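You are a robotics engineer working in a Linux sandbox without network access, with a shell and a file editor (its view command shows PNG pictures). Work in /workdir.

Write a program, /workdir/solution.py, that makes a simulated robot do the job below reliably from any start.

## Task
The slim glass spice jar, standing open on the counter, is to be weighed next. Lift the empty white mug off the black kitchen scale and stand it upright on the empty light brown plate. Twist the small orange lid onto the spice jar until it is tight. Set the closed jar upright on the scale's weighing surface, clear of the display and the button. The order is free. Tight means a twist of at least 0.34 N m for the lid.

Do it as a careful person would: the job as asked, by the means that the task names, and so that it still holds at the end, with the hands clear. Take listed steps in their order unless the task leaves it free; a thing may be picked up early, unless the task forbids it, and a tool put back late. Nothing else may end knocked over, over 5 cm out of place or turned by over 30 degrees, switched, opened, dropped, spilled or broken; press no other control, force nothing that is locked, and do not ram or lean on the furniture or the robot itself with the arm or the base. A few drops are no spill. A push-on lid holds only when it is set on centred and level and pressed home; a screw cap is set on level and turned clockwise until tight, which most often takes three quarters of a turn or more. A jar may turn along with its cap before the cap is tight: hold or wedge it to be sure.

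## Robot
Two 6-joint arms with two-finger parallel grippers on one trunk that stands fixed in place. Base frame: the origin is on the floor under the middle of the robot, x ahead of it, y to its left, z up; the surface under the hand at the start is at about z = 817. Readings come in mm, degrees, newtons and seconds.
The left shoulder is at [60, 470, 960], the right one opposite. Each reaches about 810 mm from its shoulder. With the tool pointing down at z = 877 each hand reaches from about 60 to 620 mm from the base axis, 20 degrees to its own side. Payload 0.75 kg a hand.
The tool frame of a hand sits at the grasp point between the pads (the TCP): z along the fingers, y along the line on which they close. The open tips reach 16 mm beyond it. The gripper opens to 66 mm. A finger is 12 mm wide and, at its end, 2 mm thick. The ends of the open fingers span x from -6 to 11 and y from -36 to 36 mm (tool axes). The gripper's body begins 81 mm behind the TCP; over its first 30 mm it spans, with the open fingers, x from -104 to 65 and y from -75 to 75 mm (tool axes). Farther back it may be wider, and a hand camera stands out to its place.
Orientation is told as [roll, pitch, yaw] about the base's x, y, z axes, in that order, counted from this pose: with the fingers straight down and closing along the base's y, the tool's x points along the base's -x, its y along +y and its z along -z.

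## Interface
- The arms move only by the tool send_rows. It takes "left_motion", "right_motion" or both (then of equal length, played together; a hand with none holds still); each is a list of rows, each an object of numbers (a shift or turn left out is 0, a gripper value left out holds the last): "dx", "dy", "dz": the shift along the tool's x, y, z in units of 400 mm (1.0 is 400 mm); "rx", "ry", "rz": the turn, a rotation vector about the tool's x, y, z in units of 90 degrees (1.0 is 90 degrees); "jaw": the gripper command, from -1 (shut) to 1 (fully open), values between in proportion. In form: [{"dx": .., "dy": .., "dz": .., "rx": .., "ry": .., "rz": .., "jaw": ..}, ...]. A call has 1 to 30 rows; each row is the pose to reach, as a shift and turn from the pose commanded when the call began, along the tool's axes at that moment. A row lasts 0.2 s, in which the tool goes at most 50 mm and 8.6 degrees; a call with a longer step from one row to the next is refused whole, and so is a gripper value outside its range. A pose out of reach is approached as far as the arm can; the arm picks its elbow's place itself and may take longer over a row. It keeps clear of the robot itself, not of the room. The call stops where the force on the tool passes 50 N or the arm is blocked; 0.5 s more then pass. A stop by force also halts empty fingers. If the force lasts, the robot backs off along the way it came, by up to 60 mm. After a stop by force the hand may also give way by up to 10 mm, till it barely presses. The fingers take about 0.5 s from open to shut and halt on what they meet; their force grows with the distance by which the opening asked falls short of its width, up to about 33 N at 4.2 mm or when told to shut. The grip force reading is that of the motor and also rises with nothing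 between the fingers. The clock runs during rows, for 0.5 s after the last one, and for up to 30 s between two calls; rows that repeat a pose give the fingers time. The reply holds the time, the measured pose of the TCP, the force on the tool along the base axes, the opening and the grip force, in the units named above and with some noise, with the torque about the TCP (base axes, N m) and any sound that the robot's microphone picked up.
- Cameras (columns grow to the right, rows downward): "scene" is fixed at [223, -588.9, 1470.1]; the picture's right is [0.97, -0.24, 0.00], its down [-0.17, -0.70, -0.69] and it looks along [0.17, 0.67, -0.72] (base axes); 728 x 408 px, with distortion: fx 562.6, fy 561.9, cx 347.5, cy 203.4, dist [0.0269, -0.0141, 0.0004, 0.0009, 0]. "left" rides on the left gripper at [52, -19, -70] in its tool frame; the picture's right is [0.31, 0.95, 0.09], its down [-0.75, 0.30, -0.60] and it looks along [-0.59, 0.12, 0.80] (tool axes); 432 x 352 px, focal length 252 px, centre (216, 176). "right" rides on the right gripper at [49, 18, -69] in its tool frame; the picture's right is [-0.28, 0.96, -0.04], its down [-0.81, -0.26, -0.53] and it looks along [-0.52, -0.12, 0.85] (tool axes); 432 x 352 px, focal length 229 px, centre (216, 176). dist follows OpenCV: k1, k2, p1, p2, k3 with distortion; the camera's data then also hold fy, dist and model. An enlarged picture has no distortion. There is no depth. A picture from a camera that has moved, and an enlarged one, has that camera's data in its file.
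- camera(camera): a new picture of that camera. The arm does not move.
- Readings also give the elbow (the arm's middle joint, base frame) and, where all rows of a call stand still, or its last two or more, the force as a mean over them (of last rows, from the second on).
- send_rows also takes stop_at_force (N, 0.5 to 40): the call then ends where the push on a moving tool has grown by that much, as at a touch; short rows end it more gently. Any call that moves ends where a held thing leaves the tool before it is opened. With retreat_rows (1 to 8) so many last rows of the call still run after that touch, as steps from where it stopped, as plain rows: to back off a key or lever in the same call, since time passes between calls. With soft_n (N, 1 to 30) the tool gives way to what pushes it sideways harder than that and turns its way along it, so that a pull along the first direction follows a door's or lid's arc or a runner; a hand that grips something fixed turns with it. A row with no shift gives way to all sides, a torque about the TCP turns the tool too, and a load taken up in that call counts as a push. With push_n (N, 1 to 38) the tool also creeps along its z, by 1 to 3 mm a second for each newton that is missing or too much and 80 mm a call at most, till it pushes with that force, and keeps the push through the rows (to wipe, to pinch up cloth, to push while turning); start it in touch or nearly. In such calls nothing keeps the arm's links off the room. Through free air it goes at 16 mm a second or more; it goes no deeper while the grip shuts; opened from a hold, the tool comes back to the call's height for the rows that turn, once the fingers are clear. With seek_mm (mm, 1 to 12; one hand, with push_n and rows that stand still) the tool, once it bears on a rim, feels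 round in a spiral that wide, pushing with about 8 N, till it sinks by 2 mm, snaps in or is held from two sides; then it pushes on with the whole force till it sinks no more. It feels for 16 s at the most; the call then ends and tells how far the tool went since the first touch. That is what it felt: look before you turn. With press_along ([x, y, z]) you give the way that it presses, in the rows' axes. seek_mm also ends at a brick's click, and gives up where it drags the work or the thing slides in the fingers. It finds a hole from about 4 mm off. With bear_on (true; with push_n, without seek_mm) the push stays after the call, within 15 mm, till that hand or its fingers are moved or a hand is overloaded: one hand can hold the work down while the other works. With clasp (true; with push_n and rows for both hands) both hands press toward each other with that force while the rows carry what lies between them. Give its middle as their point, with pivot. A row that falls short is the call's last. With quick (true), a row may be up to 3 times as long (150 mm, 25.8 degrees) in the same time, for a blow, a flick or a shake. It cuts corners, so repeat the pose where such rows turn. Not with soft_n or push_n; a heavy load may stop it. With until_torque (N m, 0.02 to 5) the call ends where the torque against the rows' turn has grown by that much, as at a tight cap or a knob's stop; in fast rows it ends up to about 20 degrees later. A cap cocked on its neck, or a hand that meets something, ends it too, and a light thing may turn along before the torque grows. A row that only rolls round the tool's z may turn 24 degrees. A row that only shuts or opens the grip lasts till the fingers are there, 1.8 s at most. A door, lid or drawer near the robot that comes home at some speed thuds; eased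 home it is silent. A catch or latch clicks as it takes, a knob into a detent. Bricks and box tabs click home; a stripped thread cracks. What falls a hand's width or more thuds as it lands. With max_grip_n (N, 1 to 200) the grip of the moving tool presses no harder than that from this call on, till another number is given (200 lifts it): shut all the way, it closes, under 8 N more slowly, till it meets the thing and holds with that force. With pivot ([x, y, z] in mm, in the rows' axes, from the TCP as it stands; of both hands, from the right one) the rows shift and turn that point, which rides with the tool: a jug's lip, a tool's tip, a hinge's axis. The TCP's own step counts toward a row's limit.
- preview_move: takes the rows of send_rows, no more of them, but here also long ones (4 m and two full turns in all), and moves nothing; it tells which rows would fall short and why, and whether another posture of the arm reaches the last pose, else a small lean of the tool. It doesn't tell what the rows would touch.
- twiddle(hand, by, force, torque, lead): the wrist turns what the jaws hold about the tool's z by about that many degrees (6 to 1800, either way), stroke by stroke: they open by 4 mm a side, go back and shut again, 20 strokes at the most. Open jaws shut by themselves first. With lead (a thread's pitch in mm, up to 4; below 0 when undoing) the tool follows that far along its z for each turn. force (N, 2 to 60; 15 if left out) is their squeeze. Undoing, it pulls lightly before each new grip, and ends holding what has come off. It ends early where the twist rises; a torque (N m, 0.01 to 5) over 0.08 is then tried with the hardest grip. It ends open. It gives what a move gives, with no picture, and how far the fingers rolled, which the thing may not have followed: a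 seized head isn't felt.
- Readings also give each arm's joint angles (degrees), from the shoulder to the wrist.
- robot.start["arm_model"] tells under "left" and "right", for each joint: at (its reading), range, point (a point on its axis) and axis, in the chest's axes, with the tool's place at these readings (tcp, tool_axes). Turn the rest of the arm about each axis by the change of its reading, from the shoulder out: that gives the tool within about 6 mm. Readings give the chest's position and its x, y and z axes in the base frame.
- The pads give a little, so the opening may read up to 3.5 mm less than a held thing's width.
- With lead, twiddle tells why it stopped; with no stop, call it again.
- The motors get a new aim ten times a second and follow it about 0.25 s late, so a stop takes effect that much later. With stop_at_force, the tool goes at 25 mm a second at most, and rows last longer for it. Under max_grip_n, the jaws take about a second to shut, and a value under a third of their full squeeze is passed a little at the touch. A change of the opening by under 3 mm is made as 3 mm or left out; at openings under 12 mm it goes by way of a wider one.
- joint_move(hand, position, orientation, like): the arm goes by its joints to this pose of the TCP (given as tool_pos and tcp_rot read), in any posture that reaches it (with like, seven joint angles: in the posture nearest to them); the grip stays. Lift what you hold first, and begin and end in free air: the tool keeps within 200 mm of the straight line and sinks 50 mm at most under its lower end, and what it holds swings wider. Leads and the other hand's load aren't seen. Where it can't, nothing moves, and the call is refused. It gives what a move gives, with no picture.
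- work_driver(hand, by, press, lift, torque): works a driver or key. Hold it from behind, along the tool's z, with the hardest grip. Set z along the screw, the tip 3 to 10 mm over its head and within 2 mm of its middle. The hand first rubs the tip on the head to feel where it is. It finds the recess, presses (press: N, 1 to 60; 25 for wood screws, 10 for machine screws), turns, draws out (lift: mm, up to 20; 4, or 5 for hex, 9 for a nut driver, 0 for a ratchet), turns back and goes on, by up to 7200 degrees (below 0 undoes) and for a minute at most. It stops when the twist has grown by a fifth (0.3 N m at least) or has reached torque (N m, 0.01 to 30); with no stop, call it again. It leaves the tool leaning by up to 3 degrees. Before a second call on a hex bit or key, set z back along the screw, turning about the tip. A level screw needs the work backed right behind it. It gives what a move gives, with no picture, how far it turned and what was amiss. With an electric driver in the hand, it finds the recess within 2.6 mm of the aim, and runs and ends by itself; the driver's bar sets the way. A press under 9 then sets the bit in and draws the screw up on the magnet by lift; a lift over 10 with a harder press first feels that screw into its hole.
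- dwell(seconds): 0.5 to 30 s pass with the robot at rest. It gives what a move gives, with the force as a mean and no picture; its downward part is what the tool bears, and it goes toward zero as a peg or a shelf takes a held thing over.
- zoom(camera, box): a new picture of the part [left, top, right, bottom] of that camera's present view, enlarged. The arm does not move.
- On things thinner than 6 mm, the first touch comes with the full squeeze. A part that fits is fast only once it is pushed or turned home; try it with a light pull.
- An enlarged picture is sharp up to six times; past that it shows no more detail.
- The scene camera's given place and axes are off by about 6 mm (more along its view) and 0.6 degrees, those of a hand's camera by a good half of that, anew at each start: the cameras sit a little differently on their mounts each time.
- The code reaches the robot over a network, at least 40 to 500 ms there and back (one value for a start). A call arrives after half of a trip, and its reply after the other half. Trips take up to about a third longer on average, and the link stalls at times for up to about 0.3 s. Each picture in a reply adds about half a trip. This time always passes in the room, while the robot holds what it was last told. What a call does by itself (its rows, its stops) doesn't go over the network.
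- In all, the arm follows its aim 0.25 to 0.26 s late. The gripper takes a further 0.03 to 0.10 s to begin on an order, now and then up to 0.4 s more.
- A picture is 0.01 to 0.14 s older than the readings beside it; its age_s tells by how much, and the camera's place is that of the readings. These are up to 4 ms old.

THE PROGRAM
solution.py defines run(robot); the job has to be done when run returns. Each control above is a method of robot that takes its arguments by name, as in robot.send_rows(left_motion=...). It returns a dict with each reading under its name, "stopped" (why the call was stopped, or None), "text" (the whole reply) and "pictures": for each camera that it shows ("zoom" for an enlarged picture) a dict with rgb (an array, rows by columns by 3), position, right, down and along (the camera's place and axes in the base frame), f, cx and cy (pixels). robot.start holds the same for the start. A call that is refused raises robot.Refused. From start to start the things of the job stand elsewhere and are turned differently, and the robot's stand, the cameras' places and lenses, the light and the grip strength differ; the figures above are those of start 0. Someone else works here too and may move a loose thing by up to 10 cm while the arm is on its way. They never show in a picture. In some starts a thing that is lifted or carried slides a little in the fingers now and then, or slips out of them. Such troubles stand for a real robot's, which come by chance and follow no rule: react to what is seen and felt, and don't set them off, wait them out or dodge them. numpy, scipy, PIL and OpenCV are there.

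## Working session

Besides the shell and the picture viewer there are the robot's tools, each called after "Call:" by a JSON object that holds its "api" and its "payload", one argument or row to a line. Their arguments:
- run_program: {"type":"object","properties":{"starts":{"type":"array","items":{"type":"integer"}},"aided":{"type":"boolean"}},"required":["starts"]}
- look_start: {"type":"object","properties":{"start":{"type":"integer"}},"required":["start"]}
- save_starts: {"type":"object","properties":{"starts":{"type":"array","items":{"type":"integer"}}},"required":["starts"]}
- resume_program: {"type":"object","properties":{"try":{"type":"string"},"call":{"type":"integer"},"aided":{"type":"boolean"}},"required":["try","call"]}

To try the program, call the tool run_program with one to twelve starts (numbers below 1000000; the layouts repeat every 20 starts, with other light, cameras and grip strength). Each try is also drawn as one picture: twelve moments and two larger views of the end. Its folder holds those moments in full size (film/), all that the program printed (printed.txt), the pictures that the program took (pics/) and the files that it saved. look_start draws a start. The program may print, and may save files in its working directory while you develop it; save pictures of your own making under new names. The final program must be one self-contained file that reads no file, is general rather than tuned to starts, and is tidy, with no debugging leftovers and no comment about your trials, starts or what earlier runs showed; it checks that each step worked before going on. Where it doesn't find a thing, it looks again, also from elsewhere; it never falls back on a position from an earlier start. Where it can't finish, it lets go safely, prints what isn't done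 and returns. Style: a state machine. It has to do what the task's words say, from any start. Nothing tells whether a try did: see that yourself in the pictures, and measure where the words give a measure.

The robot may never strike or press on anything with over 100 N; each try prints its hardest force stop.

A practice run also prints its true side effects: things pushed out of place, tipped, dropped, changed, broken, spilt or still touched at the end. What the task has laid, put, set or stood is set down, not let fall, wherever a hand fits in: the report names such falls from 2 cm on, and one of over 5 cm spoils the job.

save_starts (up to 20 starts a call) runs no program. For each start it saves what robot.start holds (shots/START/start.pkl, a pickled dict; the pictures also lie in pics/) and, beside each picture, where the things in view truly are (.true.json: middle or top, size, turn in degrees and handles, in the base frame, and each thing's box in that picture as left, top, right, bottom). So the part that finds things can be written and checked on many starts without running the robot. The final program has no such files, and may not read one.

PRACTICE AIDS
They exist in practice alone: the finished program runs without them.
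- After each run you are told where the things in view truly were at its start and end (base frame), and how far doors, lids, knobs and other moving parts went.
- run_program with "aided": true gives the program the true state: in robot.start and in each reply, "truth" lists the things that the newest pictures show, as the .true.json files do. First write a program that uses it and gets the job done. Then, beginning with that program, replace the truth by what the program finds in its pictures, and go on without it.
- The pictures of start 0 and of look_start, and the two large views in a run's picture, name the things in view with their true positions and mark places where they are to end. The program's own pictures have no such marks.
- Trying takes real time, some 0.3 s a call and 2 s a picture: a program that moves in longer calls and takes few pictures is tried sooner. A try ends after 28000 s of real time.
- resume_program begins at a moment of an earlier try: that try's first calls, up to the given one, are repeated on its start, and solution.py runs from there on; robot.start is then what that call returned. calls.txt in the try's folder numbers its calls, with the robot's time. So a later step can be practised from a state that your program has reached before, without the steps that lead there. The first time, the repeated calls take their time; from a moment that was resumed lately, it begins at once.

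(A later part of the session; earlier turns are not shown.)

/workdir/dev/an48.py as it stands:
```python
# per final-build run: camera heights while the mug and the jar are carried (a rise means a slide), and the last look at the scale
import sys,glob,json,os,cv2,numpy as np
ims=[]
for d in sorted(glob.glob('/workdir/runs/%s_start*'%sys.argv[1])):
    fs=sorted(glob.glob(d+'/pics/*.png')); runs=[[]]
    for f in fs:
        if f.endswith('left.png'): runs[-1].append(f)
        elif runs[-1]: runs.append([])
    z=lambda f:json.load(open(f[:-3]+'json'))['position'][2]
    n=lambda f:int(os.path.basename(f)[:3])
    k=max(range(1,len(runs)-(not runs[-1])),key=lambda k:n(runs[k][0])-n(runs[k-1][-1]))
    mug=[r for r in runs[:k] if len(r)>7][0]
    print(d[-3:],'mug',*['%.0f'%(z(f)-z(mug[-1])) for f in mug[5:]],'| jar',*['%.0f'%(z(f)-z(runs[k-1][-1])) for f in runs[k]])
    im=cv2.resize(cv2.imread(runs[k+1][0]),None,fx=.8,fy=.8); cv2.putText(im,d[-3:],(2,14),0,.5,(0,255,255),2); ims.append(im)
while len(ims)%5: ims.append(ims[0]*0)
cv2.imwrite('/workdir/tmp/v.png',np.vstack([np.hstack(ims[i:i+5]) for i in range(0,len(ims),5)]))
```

Call:
{"api": "run_program", "payload": {
  "starts": [155,134,160,161,162,163,164,165,166,167,168,169]
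}}

```text
start 155: the program ran to its end; ended at 300 s after 249 calls; force stops 0; side effects: none; picture: runs/038_start155/film.png
truly, at the start (base frame, mm): enamel mug middle [478.0, -5.0, 887.0], turned 90.0 degrees; plate top [527.0, 235.0, 838.0], turned 13.0 degrees; spice jar middle [349.0, -147.0, 879.0], turned 119.0 degrees; kitchen scale pan top [478.0, -20.0, 847.0], turned -90.0 degrees; lid middle [445.0, -191.0, 838.0], turned 83.0 degrees; kitchen scale tare button middle [374.0, -74.0, 848.0], slid to -0.0 (shut 0.0, open 2.0); kitchen scale middle [460.0, -20.0, 838.0], turned -90.0 degrees; plate middle [527.0, 235.0, 841.0], turned 13.0 degrees; enamel mug middle [639.0, -252.0, 869.0], turned 146.0 degrees; enamel mug middle [634.0, -377.0, 869.0], turned -144.0 degrees; teaspoon middle [651.0, -70.0, 836.0], turned 76.0 degrees; toaster browning dial middle [734.0, -128.0, 867.0], turned to 100.0 degrees (shut 0.0, open 250.0); utensil drawer middle [548.0, -176.0, 645.0], slid to 0.0 (shut 0.0, open 380.0); toaster cancel button middle [743.0, -69.0, 867.0], slid to -0.0 (shut 0.0, open 2.0)
truly, at the end (base frame, mm): enamel mug middle [525.0, 248.0, 878.0], turned 91.0 degrees; plate top [527.0, 235.0, 838.0], turned 13.0 degrees; spice jar middle [477.0, -21.0, 897.0], turned 99.0 degrees; kitchen scale pan top [478.0, -20.0, 847.0], turned -90.0 degrees; dish brush middle [349.0, -691.0, 849.0], turned 85.0 degrees; plate middle [527.0, 235.0, 841.0], turned 13.0 degrees; lid middle [477.0, -21.0, 942.0], turned 138.0 degrees
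truly, parts that move: kitchen scale tare button slides from 0 (shut) to 2 (open) mm: -0 at the start, -0 to -0 on the way, -0 at the end; toaster browning dial turns from 0 (shut) to 250 (open) degrees: 100 at the start, 100 to 100 on the way, 100 at the end; utensil drawer slides from 0 (shut) to 380 (open) mm: 0 at the start, 0 to 0 on the way, 0 at the end; toaster cancel button slides from 0 (shut) to 2 (open) mm: -0 at the start, -0 to -0 on the way, -0 at the end; toaster lever slides from 0 (shut) to 76 (open) mm: -0 at the start, -0 to -0 on the way, -0 at the end; kettle switch turns from 0 (shut) to 14 (open) degrees: 0 at the start, 0 to 0 on the way, 0 at the end; timer dial turns from 0 (shut) to 355 (open) degrees: 0 at the start, 0 to 0 on the way, 0 at the end
The lid is tight: it bore 0.50 N m after 308 degrees.
The job is done.

start 134: the program ran to its end; ended at 281 s after 215 calls; force stops 0; side effects: none; picture: runs/038_start134/film.png
truly, at the start (base frame, mm): enamel mug middle [408.0, -35.0, 887.0], turned 85.0 degrees; plate top [366.0, 180.0, 838.0], turned 79.0 degrees; spice jar middle [278.0, -186.0, 879.0], turned -40.0 degrees; kitchen scale pan top [407.0, -50.0, 847.0], turned -95.0 degrees; kitchen scale middle [389.0, -49.0, 838.0], turned -95.0 degrees; plate middle [366.0, 180.0, 841.0], turned 79.0 degrees; kitchen scale tare button middle [298.0, -95.0, 849.0], slid to -0.0 (shut 0.0, open 2.0); teaspoon middle [548.0, -79.0, 837.0], turned 79.0 degrees; lid middle [444.0, -256.0, 838.0], turned 55.0 degrees; enamel mug middle [576.0, -413.0, 869.0], turned -142.0 degrees; enamel mug middle [577.0, -288.0, 869.0], turned 148.0 degrees; toaster cancel button middle [675.0, -102.0, 867.0], slid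 to -0.0 (shut 0.0, open 2.0); dish brush middle [296.0, -680.0, 849.0], turned 104.0 degrees; toaster browning dial middle [669.0, -162.0, 867.0], turned to 100.0 degrees (shut 0.0, open 250.0); timer dial middle [718.0, 238.0, 877.0], turned to 0.0 degrees (shut 0.0, open 355.0)
truly, at the end (base frame, mm): enamel mug middle [375.0, 189.0, 878.0], turned 77.0 degrees; spice jar middle [407.0, -57.0, 897.0], turned -45.0 degrees; kitchen scale pan top [407.0, -50.0, 847.0], turned -95.0 degrees; dish brush middle [296.0, -680.0, 849.0], turned 104.0 degrees; plate middle [370.0, 177.0, 841.0], turned 79.0 degrees; measuring jug middle [592.0, 435.0, 902.0], turned -124.0 degrees; enamel mug middle [576.0, -413.0, 869.0], turned -142.0 degrees; lid middle [407.0, -57.0, 942.0], turned 142.0 degrees
truly, parts that move: kitchen scale tare button slides from 0 (shut) to 2 (open) mm: -0 at the start, -0 to -0 on the way, -0 at the end; toaster cancel button slides from 0 (shut) to 2 (open) mm: -0 at the start, -0 to -0 on the way, -0 at the end; toaster browning dial turns from 0 (shut) to 250 (open) degrees: 100 at the start, 100 to 100 on the way, 100 at the end; timer dial turns from 0 (shut) to 355 (open) degrees: 0 at the start, 0 to 0 on the way, 0 at the end; toaster lever slides from 0 (shut) to 76 (open) mm: -0 at the start, -0 to -0 on the way, -0 at the end; kettle switch turns from 0 (shut) to 14 (open) degrees: 0 at the start, 0 to 0 on the way, 0 at the end; utensil drawer slides from 0 (shut) to 380 (open) mm: 0 at the start, 0 to 0 on the way, 0 at the end; right hob knob turns from 0 (shut) to 175 (open) degrees: 0 at the start, 0 to 0 on the way, 0 at the end
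The lid is tight: it bore 0.74 N m after 305 degrees.
The job is done.

start 160: the program ran to its end; ended at 294 s after 204 calls; force stops 0; side effects: none; picture: runs/038_start160/film.png
truly, at the start (base frame, mm): enamel mug middle [462.0, 23.0, 875.0], turned 89.0 degrees; plate top [423.0, 279.0, 825.0], turned -76.0 degrees; spice jar middle [377.0, -167.0, 867.0], turned -56.0 degrees; kitchen scale tare button middle [357.0, -46.0, 836.0], slid to -0.0 (shut 0.0, open 2.0); kitchen scale middle [444.0, 8.0, 826.0], turned -91.0 degrees; plate middle [423.0, 279.0, 828.0], turned -76.0 degrees; lid middle [497.0, -238.0, 826.0], turned 61.0 degrees; teaspoon middle [653.0, -84.0, 824.0], turned 124.0 degrees; enamel mug middle [636.0, -253.0, 857.0], turned 150.0 degrees; toaster cancel button middle [727.0, -63.0, 855.0], slid to -0.0 (shut 0.0, open 2.0)
truly, at the end (base frame, mm): enamel mug middle [426.0, 290.0, 865.0], turned 87.0 degrees; spice jar middle [464.0, 6.0, 885.0], turned -55.0 degrees; kitchen scale pan top [461.0, 8.0, 835.0], turned -91.0 degrees; plate middle [423.0, 279.0, 828.0], turned -76.0 degrees; dish brush middle [363.0, -711.0, 836.0], turned 77.0 degrees; lid middle [464.0, 6.0, 929.0], turned 147.0 degrees; measuring jug middle [610.0, 482.0, 889.0], turned -34.0 degrees; kitchen scale middle [444.0, 8.0, 826.0], turned -91.0 degrees; kitchen scale tare button middle [357.0, -46.0, 836.0], slid to -0.0 (shut 0.0, open 2.0)
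truly, parts that move: kitchen scale tare button slides from 0 (shut) to 2 (open) mm: -0 at the start, -0 to -0 on the way, -0 at the end; toaster cancel button slides from 0 (shut) to 2 (open) mm: -0 at the start, -0 to -0 on the way, -0 at the end; toaster browning dial turns from 0 (shut) to 250 (open) degrees: 100 at the start, 100 to 100 on the way, 100 at the end; toaster lever slides from 0 (shut) to 76 (open) mm: -0 at the start, -0 to -0 on the way, -0 at the end; utensil drawer slides from 0 (shut) to 380 (open) mm: 0 at the start, 0 to 0 on the way, 0 at the end; kettle switch turns from 0 (shut) to 14 (open) degrees: 0 at the start, 0 to 0 on the way, 0 at the end; timer dial turns from 0 (shut) to 355 (open) degrees: 0 at the start, 0 to 0 on the way, 0 at the end; right hob knob turns from 0 (shut) to 175 (open) degrees: 0 at the start, 0 to 0 on the way, 0 at the end
The lid is tight: it bore 0.73 N m after 276 degrees.
The job is done.

start 161: the program ran to its end; ended at 237 s after 198 calls; force stops 0; side effects: none; picture: runs/038_start161/film.png
truly, at the start (base frame, mm): enamel mug middle [431.0, 58.0, 871.0], turned 107.0 degrees; plate top [429.0, 298.0, 822.0], turned 84.0 degrees; spice jar middle [386.0, -122.0, 863.0], turned -92.0 degrees; kitchen scale middle [418.0, 38.0, 822.0], turned -73.0 degrees; kitchen scale tare button middle [353.0, -40.0, 832.0], slid to -0.0 (shut 0.0, open 2.0); plate middle [429.0, 298.0, 825.0], turned 84.0 degrees; lid middle [463.0, -171.0, 822.0], turned 137.0 degrees; teaspoon middle [621.0, -69.0, 820.0], turned 123.0 degrees; enamel mug middle [649.0, -212.0, 853.0], turned 154.0 degrees
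truly, at the end (base frame, mm): enamel mug middle [429.0, 307.0, 862.0], turned 103.0 degrees; spice jar middle [437.0, 38.0, 881.0], turned -94.0 degrees; kitchen scale pan top [435.0, 44.0, 831.0], turned -73.0 degrees; dish brush middle [385.0, -669.0, 832.0], turned 89.0 degrees; plate middle [432.0, 297.0, 825.0], turned 84.0 degrees; lid middle [437.0, 38.0, 925.0], turned -140.0 degrees; kitchen scale middle [418.0, 38.0, 822.0], turned -73.0 degrees; measuring jug middle [579.0, 541.0, 885.0], turned -27.0 degrees; kitchen scale tare button middle [353.0, -40.0, 832.0], slid to -0.0 (shut 0.0, open 2.0)
truly, parts that move: kitchen scale tare button slides from 0 (shut) to 2 (open) mm: -0 at the start, -0 to -0 on the way, -0 at the end; toaster browning dial turns from 0 (shut) to 250 (open) degrees: 100 at the start, 100 to 100 on the way, 100 at the end; toaster cancel button slides from 0 (shut) to 2 (open) mm: -0 at the start, -0 to -0 on the way, -0 at the end; utensil drawer slides from 0 (shut) to 380 (open) mm: 0 at the start, 0 to 0 on the way, 0 at the end; toaster lever slides from 0 (shut) to 76 (open) mm: -0 at the start, -0 to -0 on the way, -0 at the end; kettle switch turns from 0 (shut) to 14 (open) degrees: 0 at the start, 0 to 0 on the way, 0 at the end; right hob knob turns from 0 (shut) to 175 (open) degrees: 0 at the start, 0 to 0 on the way, 0 at the end; timer dial turns from 0 (shut) to 355 (open) degrees: 0 at the start, 0 to 0 on the way, 0 at the end
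The lid is tight: it bore 0.62 N m after 277 degrees.
The job is done.

start 162: the program ran to its end; ended at 284 s after 194 calls; force stops 0; side effects: none; picture: runs/038_start162/film.png
truly, at the start (base frame, mm): enamel mug middle [431.0, 98.0, 883.0], turned 100.0 degrees; plate top [450.0, 285.0, 833.0], turned -108.0 degrees; spice jar middle [332.0, -99.0, 875.0], turned 40.0 degrees; kitchen scale pan top [433.0, 83.0, 843.0], turned -80.0 degrees; kitchen scale tare button middle [340.0, 11.0, 844.0], slid to -0.0 (shut 0.0, open 2.0); kitchen scale middle [415.0, 80.0, 834.0], turned -80.0 degrees; lid middle [423.0, -79.0, 834.0], turned 126.0 degrees; plate middle [450.0, 285.0, 836.0], turned -108.0 degrees; teaspoon middle [572.0, -43.0, 832.0], turned 46.0 degrees
truly, at the end (base frame, mm): enamel mug middle [448.0, 297.0, 873.0], turned 101.0 degrees; plate top [451.0, 285.0, 833.0], turned -108.0 degrees; spice jar middle [434.0, 83.0, 893.0], turned 39.0 degrees; kitchen scale pan top [433.0, 83.0, 843.0], turned -80.0 degrees; dish brush middle [421.0, -558.0, 844.0], turned 108.0 degrees; plate middle [451.0, 285.0, 836.0], turned -108.0 degrees; lid middle [434.0, 83.0, 937.0], turned -120.0 degrees; kitchen scale middle [415.0, 80.0, 834.0], turned -80.0 degrees; kitchen scale tare button middle [340.0, 11.0, 844.0], slid to -0.0 (shut 0.0, open 2.0); measuring jug middle [566.0, 573.0, 897.0], turned -86.0 degrees
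truly, parts that move: kitchen scale tare button slides from 0 (shut) to 2 (open) mm: -0 at the start, -0 to -0 on the way, -0 at the end; toaster browning dial turns from 0 (shut) to 250 (open) degrees: 100 at the start, 100 to 100 on the way, 100 at the end; toaster cancel button slides from 0 (shut) to 2 (open) mm: -0 at the start, -0 to -0 on the way, -0 at the end; kettle switch turns from 0 (shut) to 14 (open) degrees: 0 at the start, 0 to 0 on the way, 0 at the end; utensil drawer slides from 0 (shut) to 380 (open) mm: 0 at the start, 0 to 0 on the way, 0 at the end; timer dial turns from 0 (shut) to 355 (open) degrees: 0 at the start, 0 to 0 on the way, 0 at the end; toaster lever slides from 0 (shut) to 76 (open) mm: -0 at the start, -0 to -0 on the way, -0 at the end
The lid is tight: it bore 0.67 N m after 277 degrees.
The job is done.

start 163: the program ran to its end; ended at 307 s after 236 calls; force stops 0; side effects: none; picture: runs/038_start163/film.png
truly, at the start (base frame, mm): enamel mug middle [442.0, -50.0, 885.0], turned 75.0 degrees; plate top [533.0, 205.0, 836.0], turned -117.0 degrees; spice jar middle [330.0, -174.0, 877.0], turned -164.0 degrees; kitchen scale tare button middle [323.0, -91.0, 846.0], slid to -0.0 (shut 0.0, open 2.0); kitchen scale middle [421.0, -60.0, 836.0], turned -105.0 degrees; lid middle [433.0, -245.0, 836.0], turned 125.0 degrees; plate middle [533.0, 205.0, 839.0], turned -117.0 degrees; teaspoon middle [587.0, -174.0, 834.0], turned 45.0 degrees; enamel mug middle [601.0, -295.0, 867.0], turned 146.0 degrees; toaster cancel button middle [704.0, -112.0, 865.0], slid to -0.0 (shut 0.0, open 2.0); enamel mug middle [597.0, -420.0, 867.0], turned -144.0 degrees; toaster browning dial middle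 [696.0, -172.0, 865.0], turned to 100.0 degrees (shut 0.0, open 250.0)
truly, at the end (base frame, mm): enamel mug middle [543.0, 211.0, 876.0], turned 72.0 degrees; plate top [533.0, 205.0, 836.0], turned -117.0 degrees; spice jar middle [438.0, -68.0, 895.0], turned -172.0 degrees; kitchen scale pan top [438.0, -65.0, 845.0], turned -105.0 degrees; dish brush middle [306.0, -671.0, 847.0], turned 75.0 degrees; plate middle [533.0, 205.0, 839.0], turned -117.0 degrees; enamel mug middle [597.0, -420.0, 867.0], turned -144.0 degrees
truly, parts that move: kitchen scale tare button slides from 0 (shut) to 2 (open) mm: -0 at the start, -0 to -0 on the way, -0 at the end; toaster cancel button slides from 0 (shut) to 2 (open) mm: -0 at the start, -0 to -0 on the way, -0 at the end; toaster browning dial turns from 0 (shut) to 250 (open) degrees: 100 at the start, 100 to 100 on the way, 100 at the end; toaster lever slides from 0 (shut) to 76 (open) mm: -0 at the start, -0 to -0 on the way, -0 at the end; kettle switch turns from 0 (shut) to 14 (open) degrees: 0 at the start, 0 to 0 on the way, 0 at the end; kettle lid turns from 0 (shut) to 82 (open) degrees: -0 at the start, -0 to -0 on the way, -0 at the end; timer dial turns from 0 (shut) to 355 (open) degrees: 0 at the start, 0 to 0 on the way, 0 at the end; utensil drawer slides from 0 (shut) to 380 (open) mm: 0 at the start, 0 to 0 on the way, 0 at the end
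The lid is tight: it bore 0.74 N m after 343 degrees.
The job is done.

start 164: the program ran to its end; ended at 304 s after 213 calls; force stops 0; side effects: none; picture: runs/038_start164/film.png
truly, at the start (base frame, mm): enamel mug middle [427.0, 40.0, 869.0], turned 82.0 degrees; plate top [444.0, 279.0, 820.0], turned 176.0 degrees; spice jar middle [308.0, -101.0, 861.0], turned 17.0 degrees; kitchen scale middle [407.0, 27.0, 820.0], turned -98.0 degrees; kitchen scale tare button middle [315.0, -16.0, 830.0], slid to -0.0 (shut 0.0, open 2.0); plate middle [444.0, 279.0, 823.0], turned 176.0 degrees; lid middle [409.0, -105.0, 820.0], turned 53.0 degrees; teaspoon middle [584.0, -66.0, 818.0], turned 144.0 degrees; toaster cancel button middle [680.0, -34.0, 849.0], slid to -0.0 (shut 0.0, open 2.0); enamel mug middle [577.0, -217.0, 851.0], turned 146.0 degrees; toaster browning dial middle [673.0, -93.0, 849.0], turned to 100.0 degrees (shut 0.0, open 250.0)
truly, at the end (base frame, mm): enamel mug middle [450.0, 286.0, 860.0], turned 79.0 degrees; spice jar middle [425.0, 22.0, 879.0], turned 11.0 degrees; kitchen scale pan top [425.0, 25.0, 829.0], turned -98.0 degrees; dish brush middle [273.0, -610.0, 830.0], turned 93.0 degrees; plate middle [444.0, 279.0, 823.0], turned 176.0 degrees; lid middle [425.0, 22.0, 923.0], turned -97.0 degrees; kitchen scale middle [407.0, 27.0, 820.0], turned -98.0 degrees; kitchen scale tare button middle [315.0, -16.0, 830.0], slid to -0.0 (shut 0.0, open 2.0); tap spout middle [651.0, -638.0, 1083.0], turned to 0.0 degrees (shut 0.0, open 60.0)
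truly, parts that move: kitchen scale tare button slides from 0 (shut) to 2 (open) mm: -0 at the start, -0 to -0 on the way, -0 at the end; toaster cancel button slides from 0 (shut) to 2 (open) mm: -0 at the start, -0 to -0 on the way, -0 at the end; toaster browning dial turns from 0 (shut) to 250 (open) degrees: 100 at the start, 100 to 100 on the way, 100 at the end; toaster lever slides from 0 (shut) to 76 (open) mm: -0 at the start, -0 to -0 on the way, -0 at the end; kettle switch turns from 0 (shut) to 14 (open) degrees: 0 at the start, 0 to 0 on the way, 0 at the end; utensil drawer slides from 0 (shut) to 380 (open) mm: 0 at the start, 0 to 0 on the way, 0 at the end; timer dial turns from 0 (shut) to 355 (open) degrees: 0 at the start, 0 to 0 on the way, 0 at the end; tap spout turns from 0 (shut) to 60 (open) degrees: 0 at the start, 0 to 0 on the way, 0 at the end
The lid is tight: it bore 0.62 N m after 282 degrees.
The job is done.

start 165: the program ran to its end; ended at 339 s after 240 calls; force stops 0; side effects: none; picture: runs/038_start165/film.png
truly, at the start (base frame, mm): enamel mug middle [442.0, 47.0, 869.0], turned 85.0 degrees; plate top [488.0, 231.0, 819.0], turned -95.0 degrees; spice jar middle [370.0, -100.0, 861.0], turned -108.0 degrees; kitchen scale pan top [441.0, 32.0, 829.0], turned -95.0 degrees; kitchen scale tare button middle [333.0, -14.0, 830.0], slid to -0.0 (shut 0.0, open 2.0); lid middle [476.0, -189.0, 820.0], turned 33.0 degrees; kitchen scale middle [423.0, 34.0, 820.0], turned -95.0 degrees; plate middle [488.0, 231.0, 822.0], turned -95.0 degrees; enamel mug middle [609.0, -224.0, 851.0], turned 148.0 degrees; teaspoon middle [595.0, -99.0, 818.0], turned 46.0 degrees; enamel mug middle [609.0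, -349.0, 851.0], turned -142.0 degrees; toaster browning dial middle [701.0, -97.0, 849.0], turned to 100.0 degrees (shut 0.0, open 250.0); spoon middle [423.0, -191.0, 601.0], turned 175.0 degrees; spoon middle [439.0, -236.0, 601.0], turned 176.0 degrees; utensil drawer middle [516.0, -150.0, 627.0], slid to 0.0 (shut 0.0, open 380.0); toaster cancel button middle [708.0, -38.0, 849.0], slid to -0.0 (shut 0.0, open 2.0)
truly, at the end (base frame, mm): enamel mug middle [494.0, 241.0, 859.0], turned 82.0 degrees; plate top [490.0, 231.0, 819.0], turned -95.0 degrees; spice jar middle [443.0, 30.0, 879.0], turned -108.0 degrees; kitchen scale pan top [441.0, 32.0, 829.0], turned -95.0 degrees; dish brush middle [336.0, -646.0, 830.0], turned 94.0 degrees; plate middle [490.0, 231.0, 822.0], turned -95.0 degrees; lid middle [443.0, 30.0, 923.0], turned 143.0 degrees; kitchen scale middle [423.0, 34.0, 820.0], turned -95.0 degrees; kitchen scale tare button middle [333.0, -14.0, 830.0], slid to -0.0 (shut 0.0, open 2.0)
truly, parts that move: kitchen scale tare button slides from 0 (shut) to 2 (open) mm: -0 at the start, -0 to -0 on the way, -0 at the end; toaster browning dial turns from 0 (shut) to 250 (open) degrees: 100 at the start, 100 to 100 on the way, 100 at the end; utensil drawer slides from 0 (shut) to 380 (open) mm: 0 at the start, 0 to 0 on the way, 0 at the end; toaster cancel button slides from 0 (shut) to 2 (open) mm: -0 at the start, -0 to -0 on the way, -0 at the end; toaster lever slides from 0 (shut) to 76 (open) mm: -0 at the start, -0 to -0 on the way, -0 at the end; kettle switch turns from 0 (shut) to 14 (open) degrees: 0 at the start, 0 to 0 on the way, 0 at the end; timer dial turns from 0 (shut) to 355 (open) degrees: 0 at the start, 0 to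 0 on the way, 0 at the end; right hob knob turns from 0 (shut) to 175 (open) degrees: 0 at the start, 0 to 0 on the way, 0 at the end
The lid is tight: it bore 0.68 N m after 273 degrees.
The job is done.

start 166: the program ran to its end; ended at 281 s after 228 calls; force stops 0; side effects: none; picture: runs/038_start166/film.png
truly, at the start (base frame, mm): enamel mug middle [442.0, 88.0, 880.0], turned 91.0 degrees; plate top [491.0, 293.0, 831.0], turned 144.0 degrees; spice jar middle [355.0, -80.0, 872.0], turned -92.0 degrees; kitchen scale pan top [443.0, 73.0, 840.0], turned -89.0 degrees; kitchen scale tare button middle [339.0, 17.0, 841.0], slid to -0.0 (shut 0.0, open 2.0); lid middle [530.0, -108.0, 831.0], turned 113.0 degrees; kitchen scale middle [425.0, 73.0, 831.0], turned -89.0 degrees; plate middle [491.0, 293.0, 834.0], turned 144.0 degrees; enamel mug middle [637.0, -153.0, 862.0], turned 156.0 degrees; teaspoon middle [633.0, -6.0, 829.0], turned 57.0 degrees; enamel mug middle [656.0, -276.0, 862.0], turned -134.0 degrees; toaster browning dial middle [709.0, -14.0, 860.0], turned to 100.0 degrees (shut 0.0, open 250.0); toaster cancel button middle [706.0, 46.0, 860.0], slid to -0.0 (shut 0.0, open 2.0); utensil drawer middle [534.0, -95.0, 638.0], slid to 0.0 (shut 0.0, open 380.0)
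truly, at the end (base frame, mm): enamel mug middle [490.0, 305.0, 871.0], turned 88.0 degrees; plate top [491.0, 293.0, 831.0], turned 144.0 degrees; spice jar middle [439.0, 76.0, 890.0], turned -108.0 degrees; kitchen scale pan top [443.0, 73.0, 840.0], turned -89.0 degrees; dish brush middle [398.0, -629.0, 842.0], turned 94.0 degrees; plate middle [491.0, 293.0, 834.0], turned 144.0 degrees; lid middle [439.0, 76.0, 935.0], turned -98.0 degrees; kitchen scale middle [425.0, 73.0, 831.0], turned -89.0 degrees; kitchen scale tare button middle [339.0, 17.0, 841.0], slid to -0.0 (shut 0.0, open 2.0); measuring jug middle [505.0, 615.0, 895.0], turned -39.0 degrees
truly, parts that move: kitchen scale tare button slides from 0 (shut) to 2 (open) mm: -0 at the start, -0 to -0 on the way, -0 at the end; toaster browning dial turns from 0 (shut) to 250 (open) degrees: 100 at the start, 100 to 100 on the way, 100 at the end; toaster cancel button slides from 0 (shut) to 2 (open) mm: -0 at the start, -0 to -0 on the way, -0 at the end; utensil drawer slides from 0 (shut) to 380 (open) mm: 0 at the start, 0 to 0 on the way, 0 at the end; kettle switch turns from 0 (shut) to 14 (open) degrees: 0 at the start, 0 to 0 on the way, 0 at the end; timer dial turns from 0 (shut) to 355 (open) degrees: 0 at the start, 0 to 0 on the way, 0 at the end; toaster lever slides from 0 (shut) to 76 (open) mm: -0 at the start, -0 to -0 on the way, -0 at the end; right hob knob turns from 0 (shut) to 175 (open) degrees: 0 at the start, 0 to 0 on the way, 0 at the end
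The lid is tight: it bore 0.66 N m after 299 degrees.
The job is done.

start 167: the program ran to its end; ended at 272 s after 226 calls; force stops 0; side effects: none; picture: runs/038_start167/film.png
truly, at the start (base frame, mm): enamel mug middle [462.0, -6.0, 868.0], turned 83.0 degrees; plate top [432.0, 222.0, 819.0], turned -25.0 degrees; spice jar middle [361.0, -141.0, 860.0], turned 149.0 degrees; lid middle [461.0, -182.0, 819.0], turned 107.0 degrees; kitchen scale tare button middle [351.0, -63.0, 829.0], slid to -0.0 (shut 0.0, open 2.0); kitchen scale middle [443.0, -18.0, 819.0], turned -97.0 degrees; plate middle [432.0, 222.0, 822.0], turned -25.0 degrees; teaspoon middle [601.0, -98.0, 817.0], turned 101.0 degrees; enamel mug middle [644.0, -233.0, 850.0], turned 152.0 degrees; enamel mug middle [653.0, -358.0, 850.0], turned -138.0 degrees; toaster browning dial middle [728.0, -101.0, 848.0], turned to 100.0 degrees (shut 0.0, open 250.0); toaster cancel button middle [730.0, -41.0, 848.0], slid to -0.0 (shut 0.0, open 2.0); utensil drawer middle [547.0, -167.0, 626.0], slid to 0.0 (shut 0.0, open 380.0)
truly, at the end (base frame, mm): enamel mug middle [435.0, 233.0, 859.0], turned 82.0 degrees; plate top [432.0, 222.0, 819.0], turned -25.0 degrees; spice jar middle [459.0, -24.0, 878.0], turned 148.0 degrees; kitchen scale pan top [460.0, -21.0, 828.0], turned -97.0 degrees; dish brush middle [389.0, -647.0, 830.0], turned 93.0 degrees; plate middle [432.0, 222.0, 822.0], turned -25.0 degrees; lid middle [459.0, -24.0, 922.0], turned 122.0 degrees; kitchen scale middle [443.0, -19.0, 819.0], turned -97.0 degrees; kitchen scale tare button middle [351.0, -63.0, 829.0], slid to -0.0 (shut 0.0, open 2.0)
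truly, parts that move: kitchen scale tare button slides from 0 (shut) to 2 (open) mm: -0 at the start, -0 to -0 on the way, -0 at the end; toaster browning dial turns from 0 (shut) to 250 (open) degrees: 100 at the start, 100 to 100 on the way, 100 at the end; toaster cancel button slides from 0 (shut) to 2 (open) mm: -0 at the start, -0 to -0 on the way, -0 at the end; utensil drawer slides from 0 (shut) to 380 (open) mm: 0 at the start, 0 to 0 on the way, 0 at the end; toaster lever slides from 0 (shut) to 76 (open) mm: -0 at the start, -0 to -0 on the way, -0 at the end; kettle switch turns from 0 (shut) to 14 (open) degrees: 0 at the start, 0 to 0 on the way, 0 at the end; timer dial turns from 0 (shut) to 355 (open) degrees: 0 at the start, 0 to 0 on the way, 0 at the end
The lid is tight: it bore 0.64 N m after 336 degrees.
The job is done.

start 168: the program ran to its end; ended at 260 s after 212 calls; force stops 0; side effects: none; picture: runs/038_start168/film.png
truly, at the start (base frame, mm): enamel mug middle [477.0, -31.0, 885.0], turned 68.0 degrees; plate top [560.0, 154.0, 836.0], turned -5.0 degrees; spice jar middle [385.0, -185.0, 877.0], turned 66.0 degrees; kitchen scale pan top [471.0, -45.0, 845.0], turned -112.0 degrees; kitchen scale tare button middle [354.0, -56.0, 846.0], slid to -0.0 (shut 0.0, open 2.0); kitchen scale middle [455.0, -38.0, 836.0], turned -112.0 degrees; lid middle [550.0, -227.0, 836.0], turned 119.0 degrees; plate middle [560.0, 154.0, 839.0], turned -5.0 degrees; enamel mug middle [646.0, -309.0, 867.0], turned 145.0 degrees; teaspoon middle [644.0, -148.0, 834.0], turned 36.0 degrees; enamel mug middle [641.0, -434.0, 867.0], turned -145.0 degrees; toaster browning dial middle [743.0, -186.0, 865.0],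 turned to 100.0 degrees (shut 0.0, open 250.0); utensil drawer middle [556.0, -232.0, 643.0], slid to 0.0 (shut 0.0, open 380.0); toaster cancel button middle [752.0, -126.0, 865.0], slid to -0.0 (shut 0.0, open 2.0)
truly, at the end (base frame, mm): enamel mug middle [579.0, 166.0, 876.0], turned 66.0 degrees; plate top [563.0, 150.0, 836.0], turned -4.0 degrees; spice jar middle [474.0, -47.0, 895.0], turned 66.0 degrees; kitchen scale pan top [471.0, -45.0, 845.0], turned -112.0 degrees; dish brush middle [348.0, -684.0, 847.0], turned 99.0 degrees; plate middle [563.0, 150.0, 839.0], turned -4.0 degrees; kitchen scale tare button middle [354.0, -56.0, 846.0], slid to -0.0 (shut 0.0, open 2.0); lid middle [474.0, -47.0, 940.0], turned -136.0 degrees
truly, parts that move: kitchen scale tare button slides from 0 (shut) to 2 (open) mm: -0 at the start, -0 to -0 on the way, -0 at the end; toaster browning dial turns from 0 (shut) to 250 (open) degrees: 100 at the start, 100 to 100 on the way, 100 at the end; utensil drawer slides from 0 (shut) to 380 (open) mm: 0 at the start, 0 to 0 on the way, 0 at the end; toaster cancel button slides from 0 (shut) to 2 (open) mm: -0 at the start, -0 to -0 on the way, -0 at the end; toaster lever slides from 0 (shut) to 76 (open) mm: -0 at the start, -0 to -0 on the way, -0 at the end; kettle switch turns from 0 (shut) to 14 (open) degrees: 0 at the start, 0 to 0 on the way, 0 at the end; timer dial turns from 0 (shut) to 355 (open) degrees: 0 at the start, 0 to 0 on the way, 0 at the end; right hob knob turns from 0 (shut) to 175 (open) degrees: 0 at the start, 0 to 0 on the way, 0 at the end
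The lid is tight: it bore 0.80 N m after 275 degrees.
The job is done.

start 169: the program ran to its end; ended at 254 s after 216 calls; force stops 0; side effects: none; picture: runs/038_start169/film.png
truly, at the start (base frame, mm): enamel mug middle [444.0, 27.0, 880.0], turned 84.0 degrees; plate top [373.0, 296.0, 831.0], turned 170.0 degrees; spice jar middle [392.0, -138.0, 872.0], turned -1.0 degrees; kitchen scale middle [425.0, 14.0, 831.0], turned -96.0 degrees; kitchen scale tare button middle [334.0, -33.0, 841.0], slid to -0.0 (shut 0.0, open 2.0); plate middle [373.0, 296.0, 834.0], turned 170.0 degrees; lid middle [543.0, -134.0, 831.0], turned 52.0 degrees; enamel mug middle [645.0, -236.0, 862.0], turned 153.0 degrees; teaspoon middle [637.0, -61.0, 829.0], turned 151.0 degrees; enamel mug middle [656.0, -360.0, 862.0], turned -137.0 degrees; toaster browning dial middle [726.0, -102.0, 860.0], turned to 100.0 degrees (shut 0.0, open 250.0); utensil drawer middle [546.0, -171.0, 638.0], slid to 0.0 (shut 0.0, open 380.0); toaster cancel button middle [727.0, -42.0, 860.0], slid to -0.0 (shut 0.0, open 2.0)
truly, at the end (base frame, mm): enamel mug middle [380.0, 306.0, 871.0], turned 84.0 degrees; plate top [373.0, 296.0, 831.0], turned 170.0 degrees; spice jar middle [444.0, 11.0, 890.0], turned -3.0 degrees; kitchen scale pan top [443.0, 12.0, 840.0], turned -96.0 degrees; plate middle [373.0, 296.0, 834.0], turned 170.0 degrees; dish brush middle [409.0, -660.0, 842.0], turned 94.0 degrees; lid middle [444.0, 11.0, 935.0], turned -139.0 degrees; kitchen scale middle [425.0, 14.0, 831.0], turned -96.0 degrees; kitchen scale tare button middle [334.0, -33.0, 841.0], slid to -0.0 (shut 0.0, open 2.0)
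truly, parts that move: kitchen scale tare button slides from 0 (shut) to 2 (open) mm: -0 at the start, -0 to -0 on the way, -0 at the end; toaster browning dial turns from 0 (shut) to 250 (open) degrees: 100 at the start, 100 to 100 on the way, 100 at the end; utensil drawer slides from 0 (shut) to 380 (open) mm: 0 at the start, 0 to 0 on the way, 0 at the end; toaster cancel button slides from 0 (shut) to 2 (open) mm: -0 at the start, -0 to -0 on the way, -0 at the end; toaster lever slides from 0 (shut) to 76 (open) mm: -0 at the start, -0 to -0 on the way, -0 at the end; kettle switch turns from 0 (shut) to 14 (open) degrees: 0 at the start, 0 to 0 on the way, 0 at the end; timer dial turns from 0 (shut) to 355 (open) degrees: 0 at the start, 0 to 0 on the way, 0 at the end
The lid is tight: it bore 0.64 N m after 277 degrees.
The job is done.
```

```bash
cd /workdir/dev && export OMP_NUM_THREADS=1 && md5sum ../solution.py ../runs/038_start169/solution.py && python an48.py 038 && python -c "
import cv2; im=cv2.imread('../tmp/v.png'); cv2.imwrite('../tmp/v.png',cv2.resize(im,None,fx=.7,fy=.7,interpolation=cv2.INTER_AREA))"
```

```text
a3ffaf11d78b1181614c8de568249098  ../solution.py
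a3ffaf11d78b1181614c8de568249098  ../runs/038_start169/solution.py
134 mug -3 -1 -0 -0 -2 -1 -1 -1 0 0 | jar 32 31 32 32 32 33 32 32
155 mug 77 41 -4 -5 -0 0 -0 0 1 0 -0 -0 1 0 | jar 32 32 32 34 35 34 34 36
160 mug -8 -4 -3 -2 -2 -2 -0 -2 -1 -1 0 | jar 27 26 28 27 28 28 29 28 29
161 mug -14 -10 -10 -10 -10 -10 -10 -10 -9 -10 -9 -3 0 | jar 29 30 31 31 32 31 32 31
162 mug -1 -0 -0 -0 -0 -1 -1 -1 0 | jar 31 53 55 55 55 55 56 56 55 56
163 mug -3 -3 -2 -1 -0 0 0 0 0 0 -0 0 | jar 33 31 31 30 30 31 32
164 mug -21 -19 -17 0 -2 -1 -0 -1 -1 -1 0 0 | jar 30 31 29 30 30 30 29 30
165 mug -0 -0 -2 -1 1 0 0 0 0 | jar 28 30 31 31 31 32 30
166 mug 78 42 -1 -2 -0 -0 -0 -1 -0 0 -0 0 | jar 30 33 32 33 34 33 34 34
167 mug 1 0 0 1 1 0 0 | jar 29 31 33 31 32 31 32
168 mug 33 -3 -3 -3 -2 -3 -3 -2 -1 2 0 | jar 26 27 28 29 29 29 29
169 mug 74 41 -5 -2 -1 -1 -2 -2 -1 -0 -0 1 -1 0 | jar 30 28 29 28 28 28 28
```

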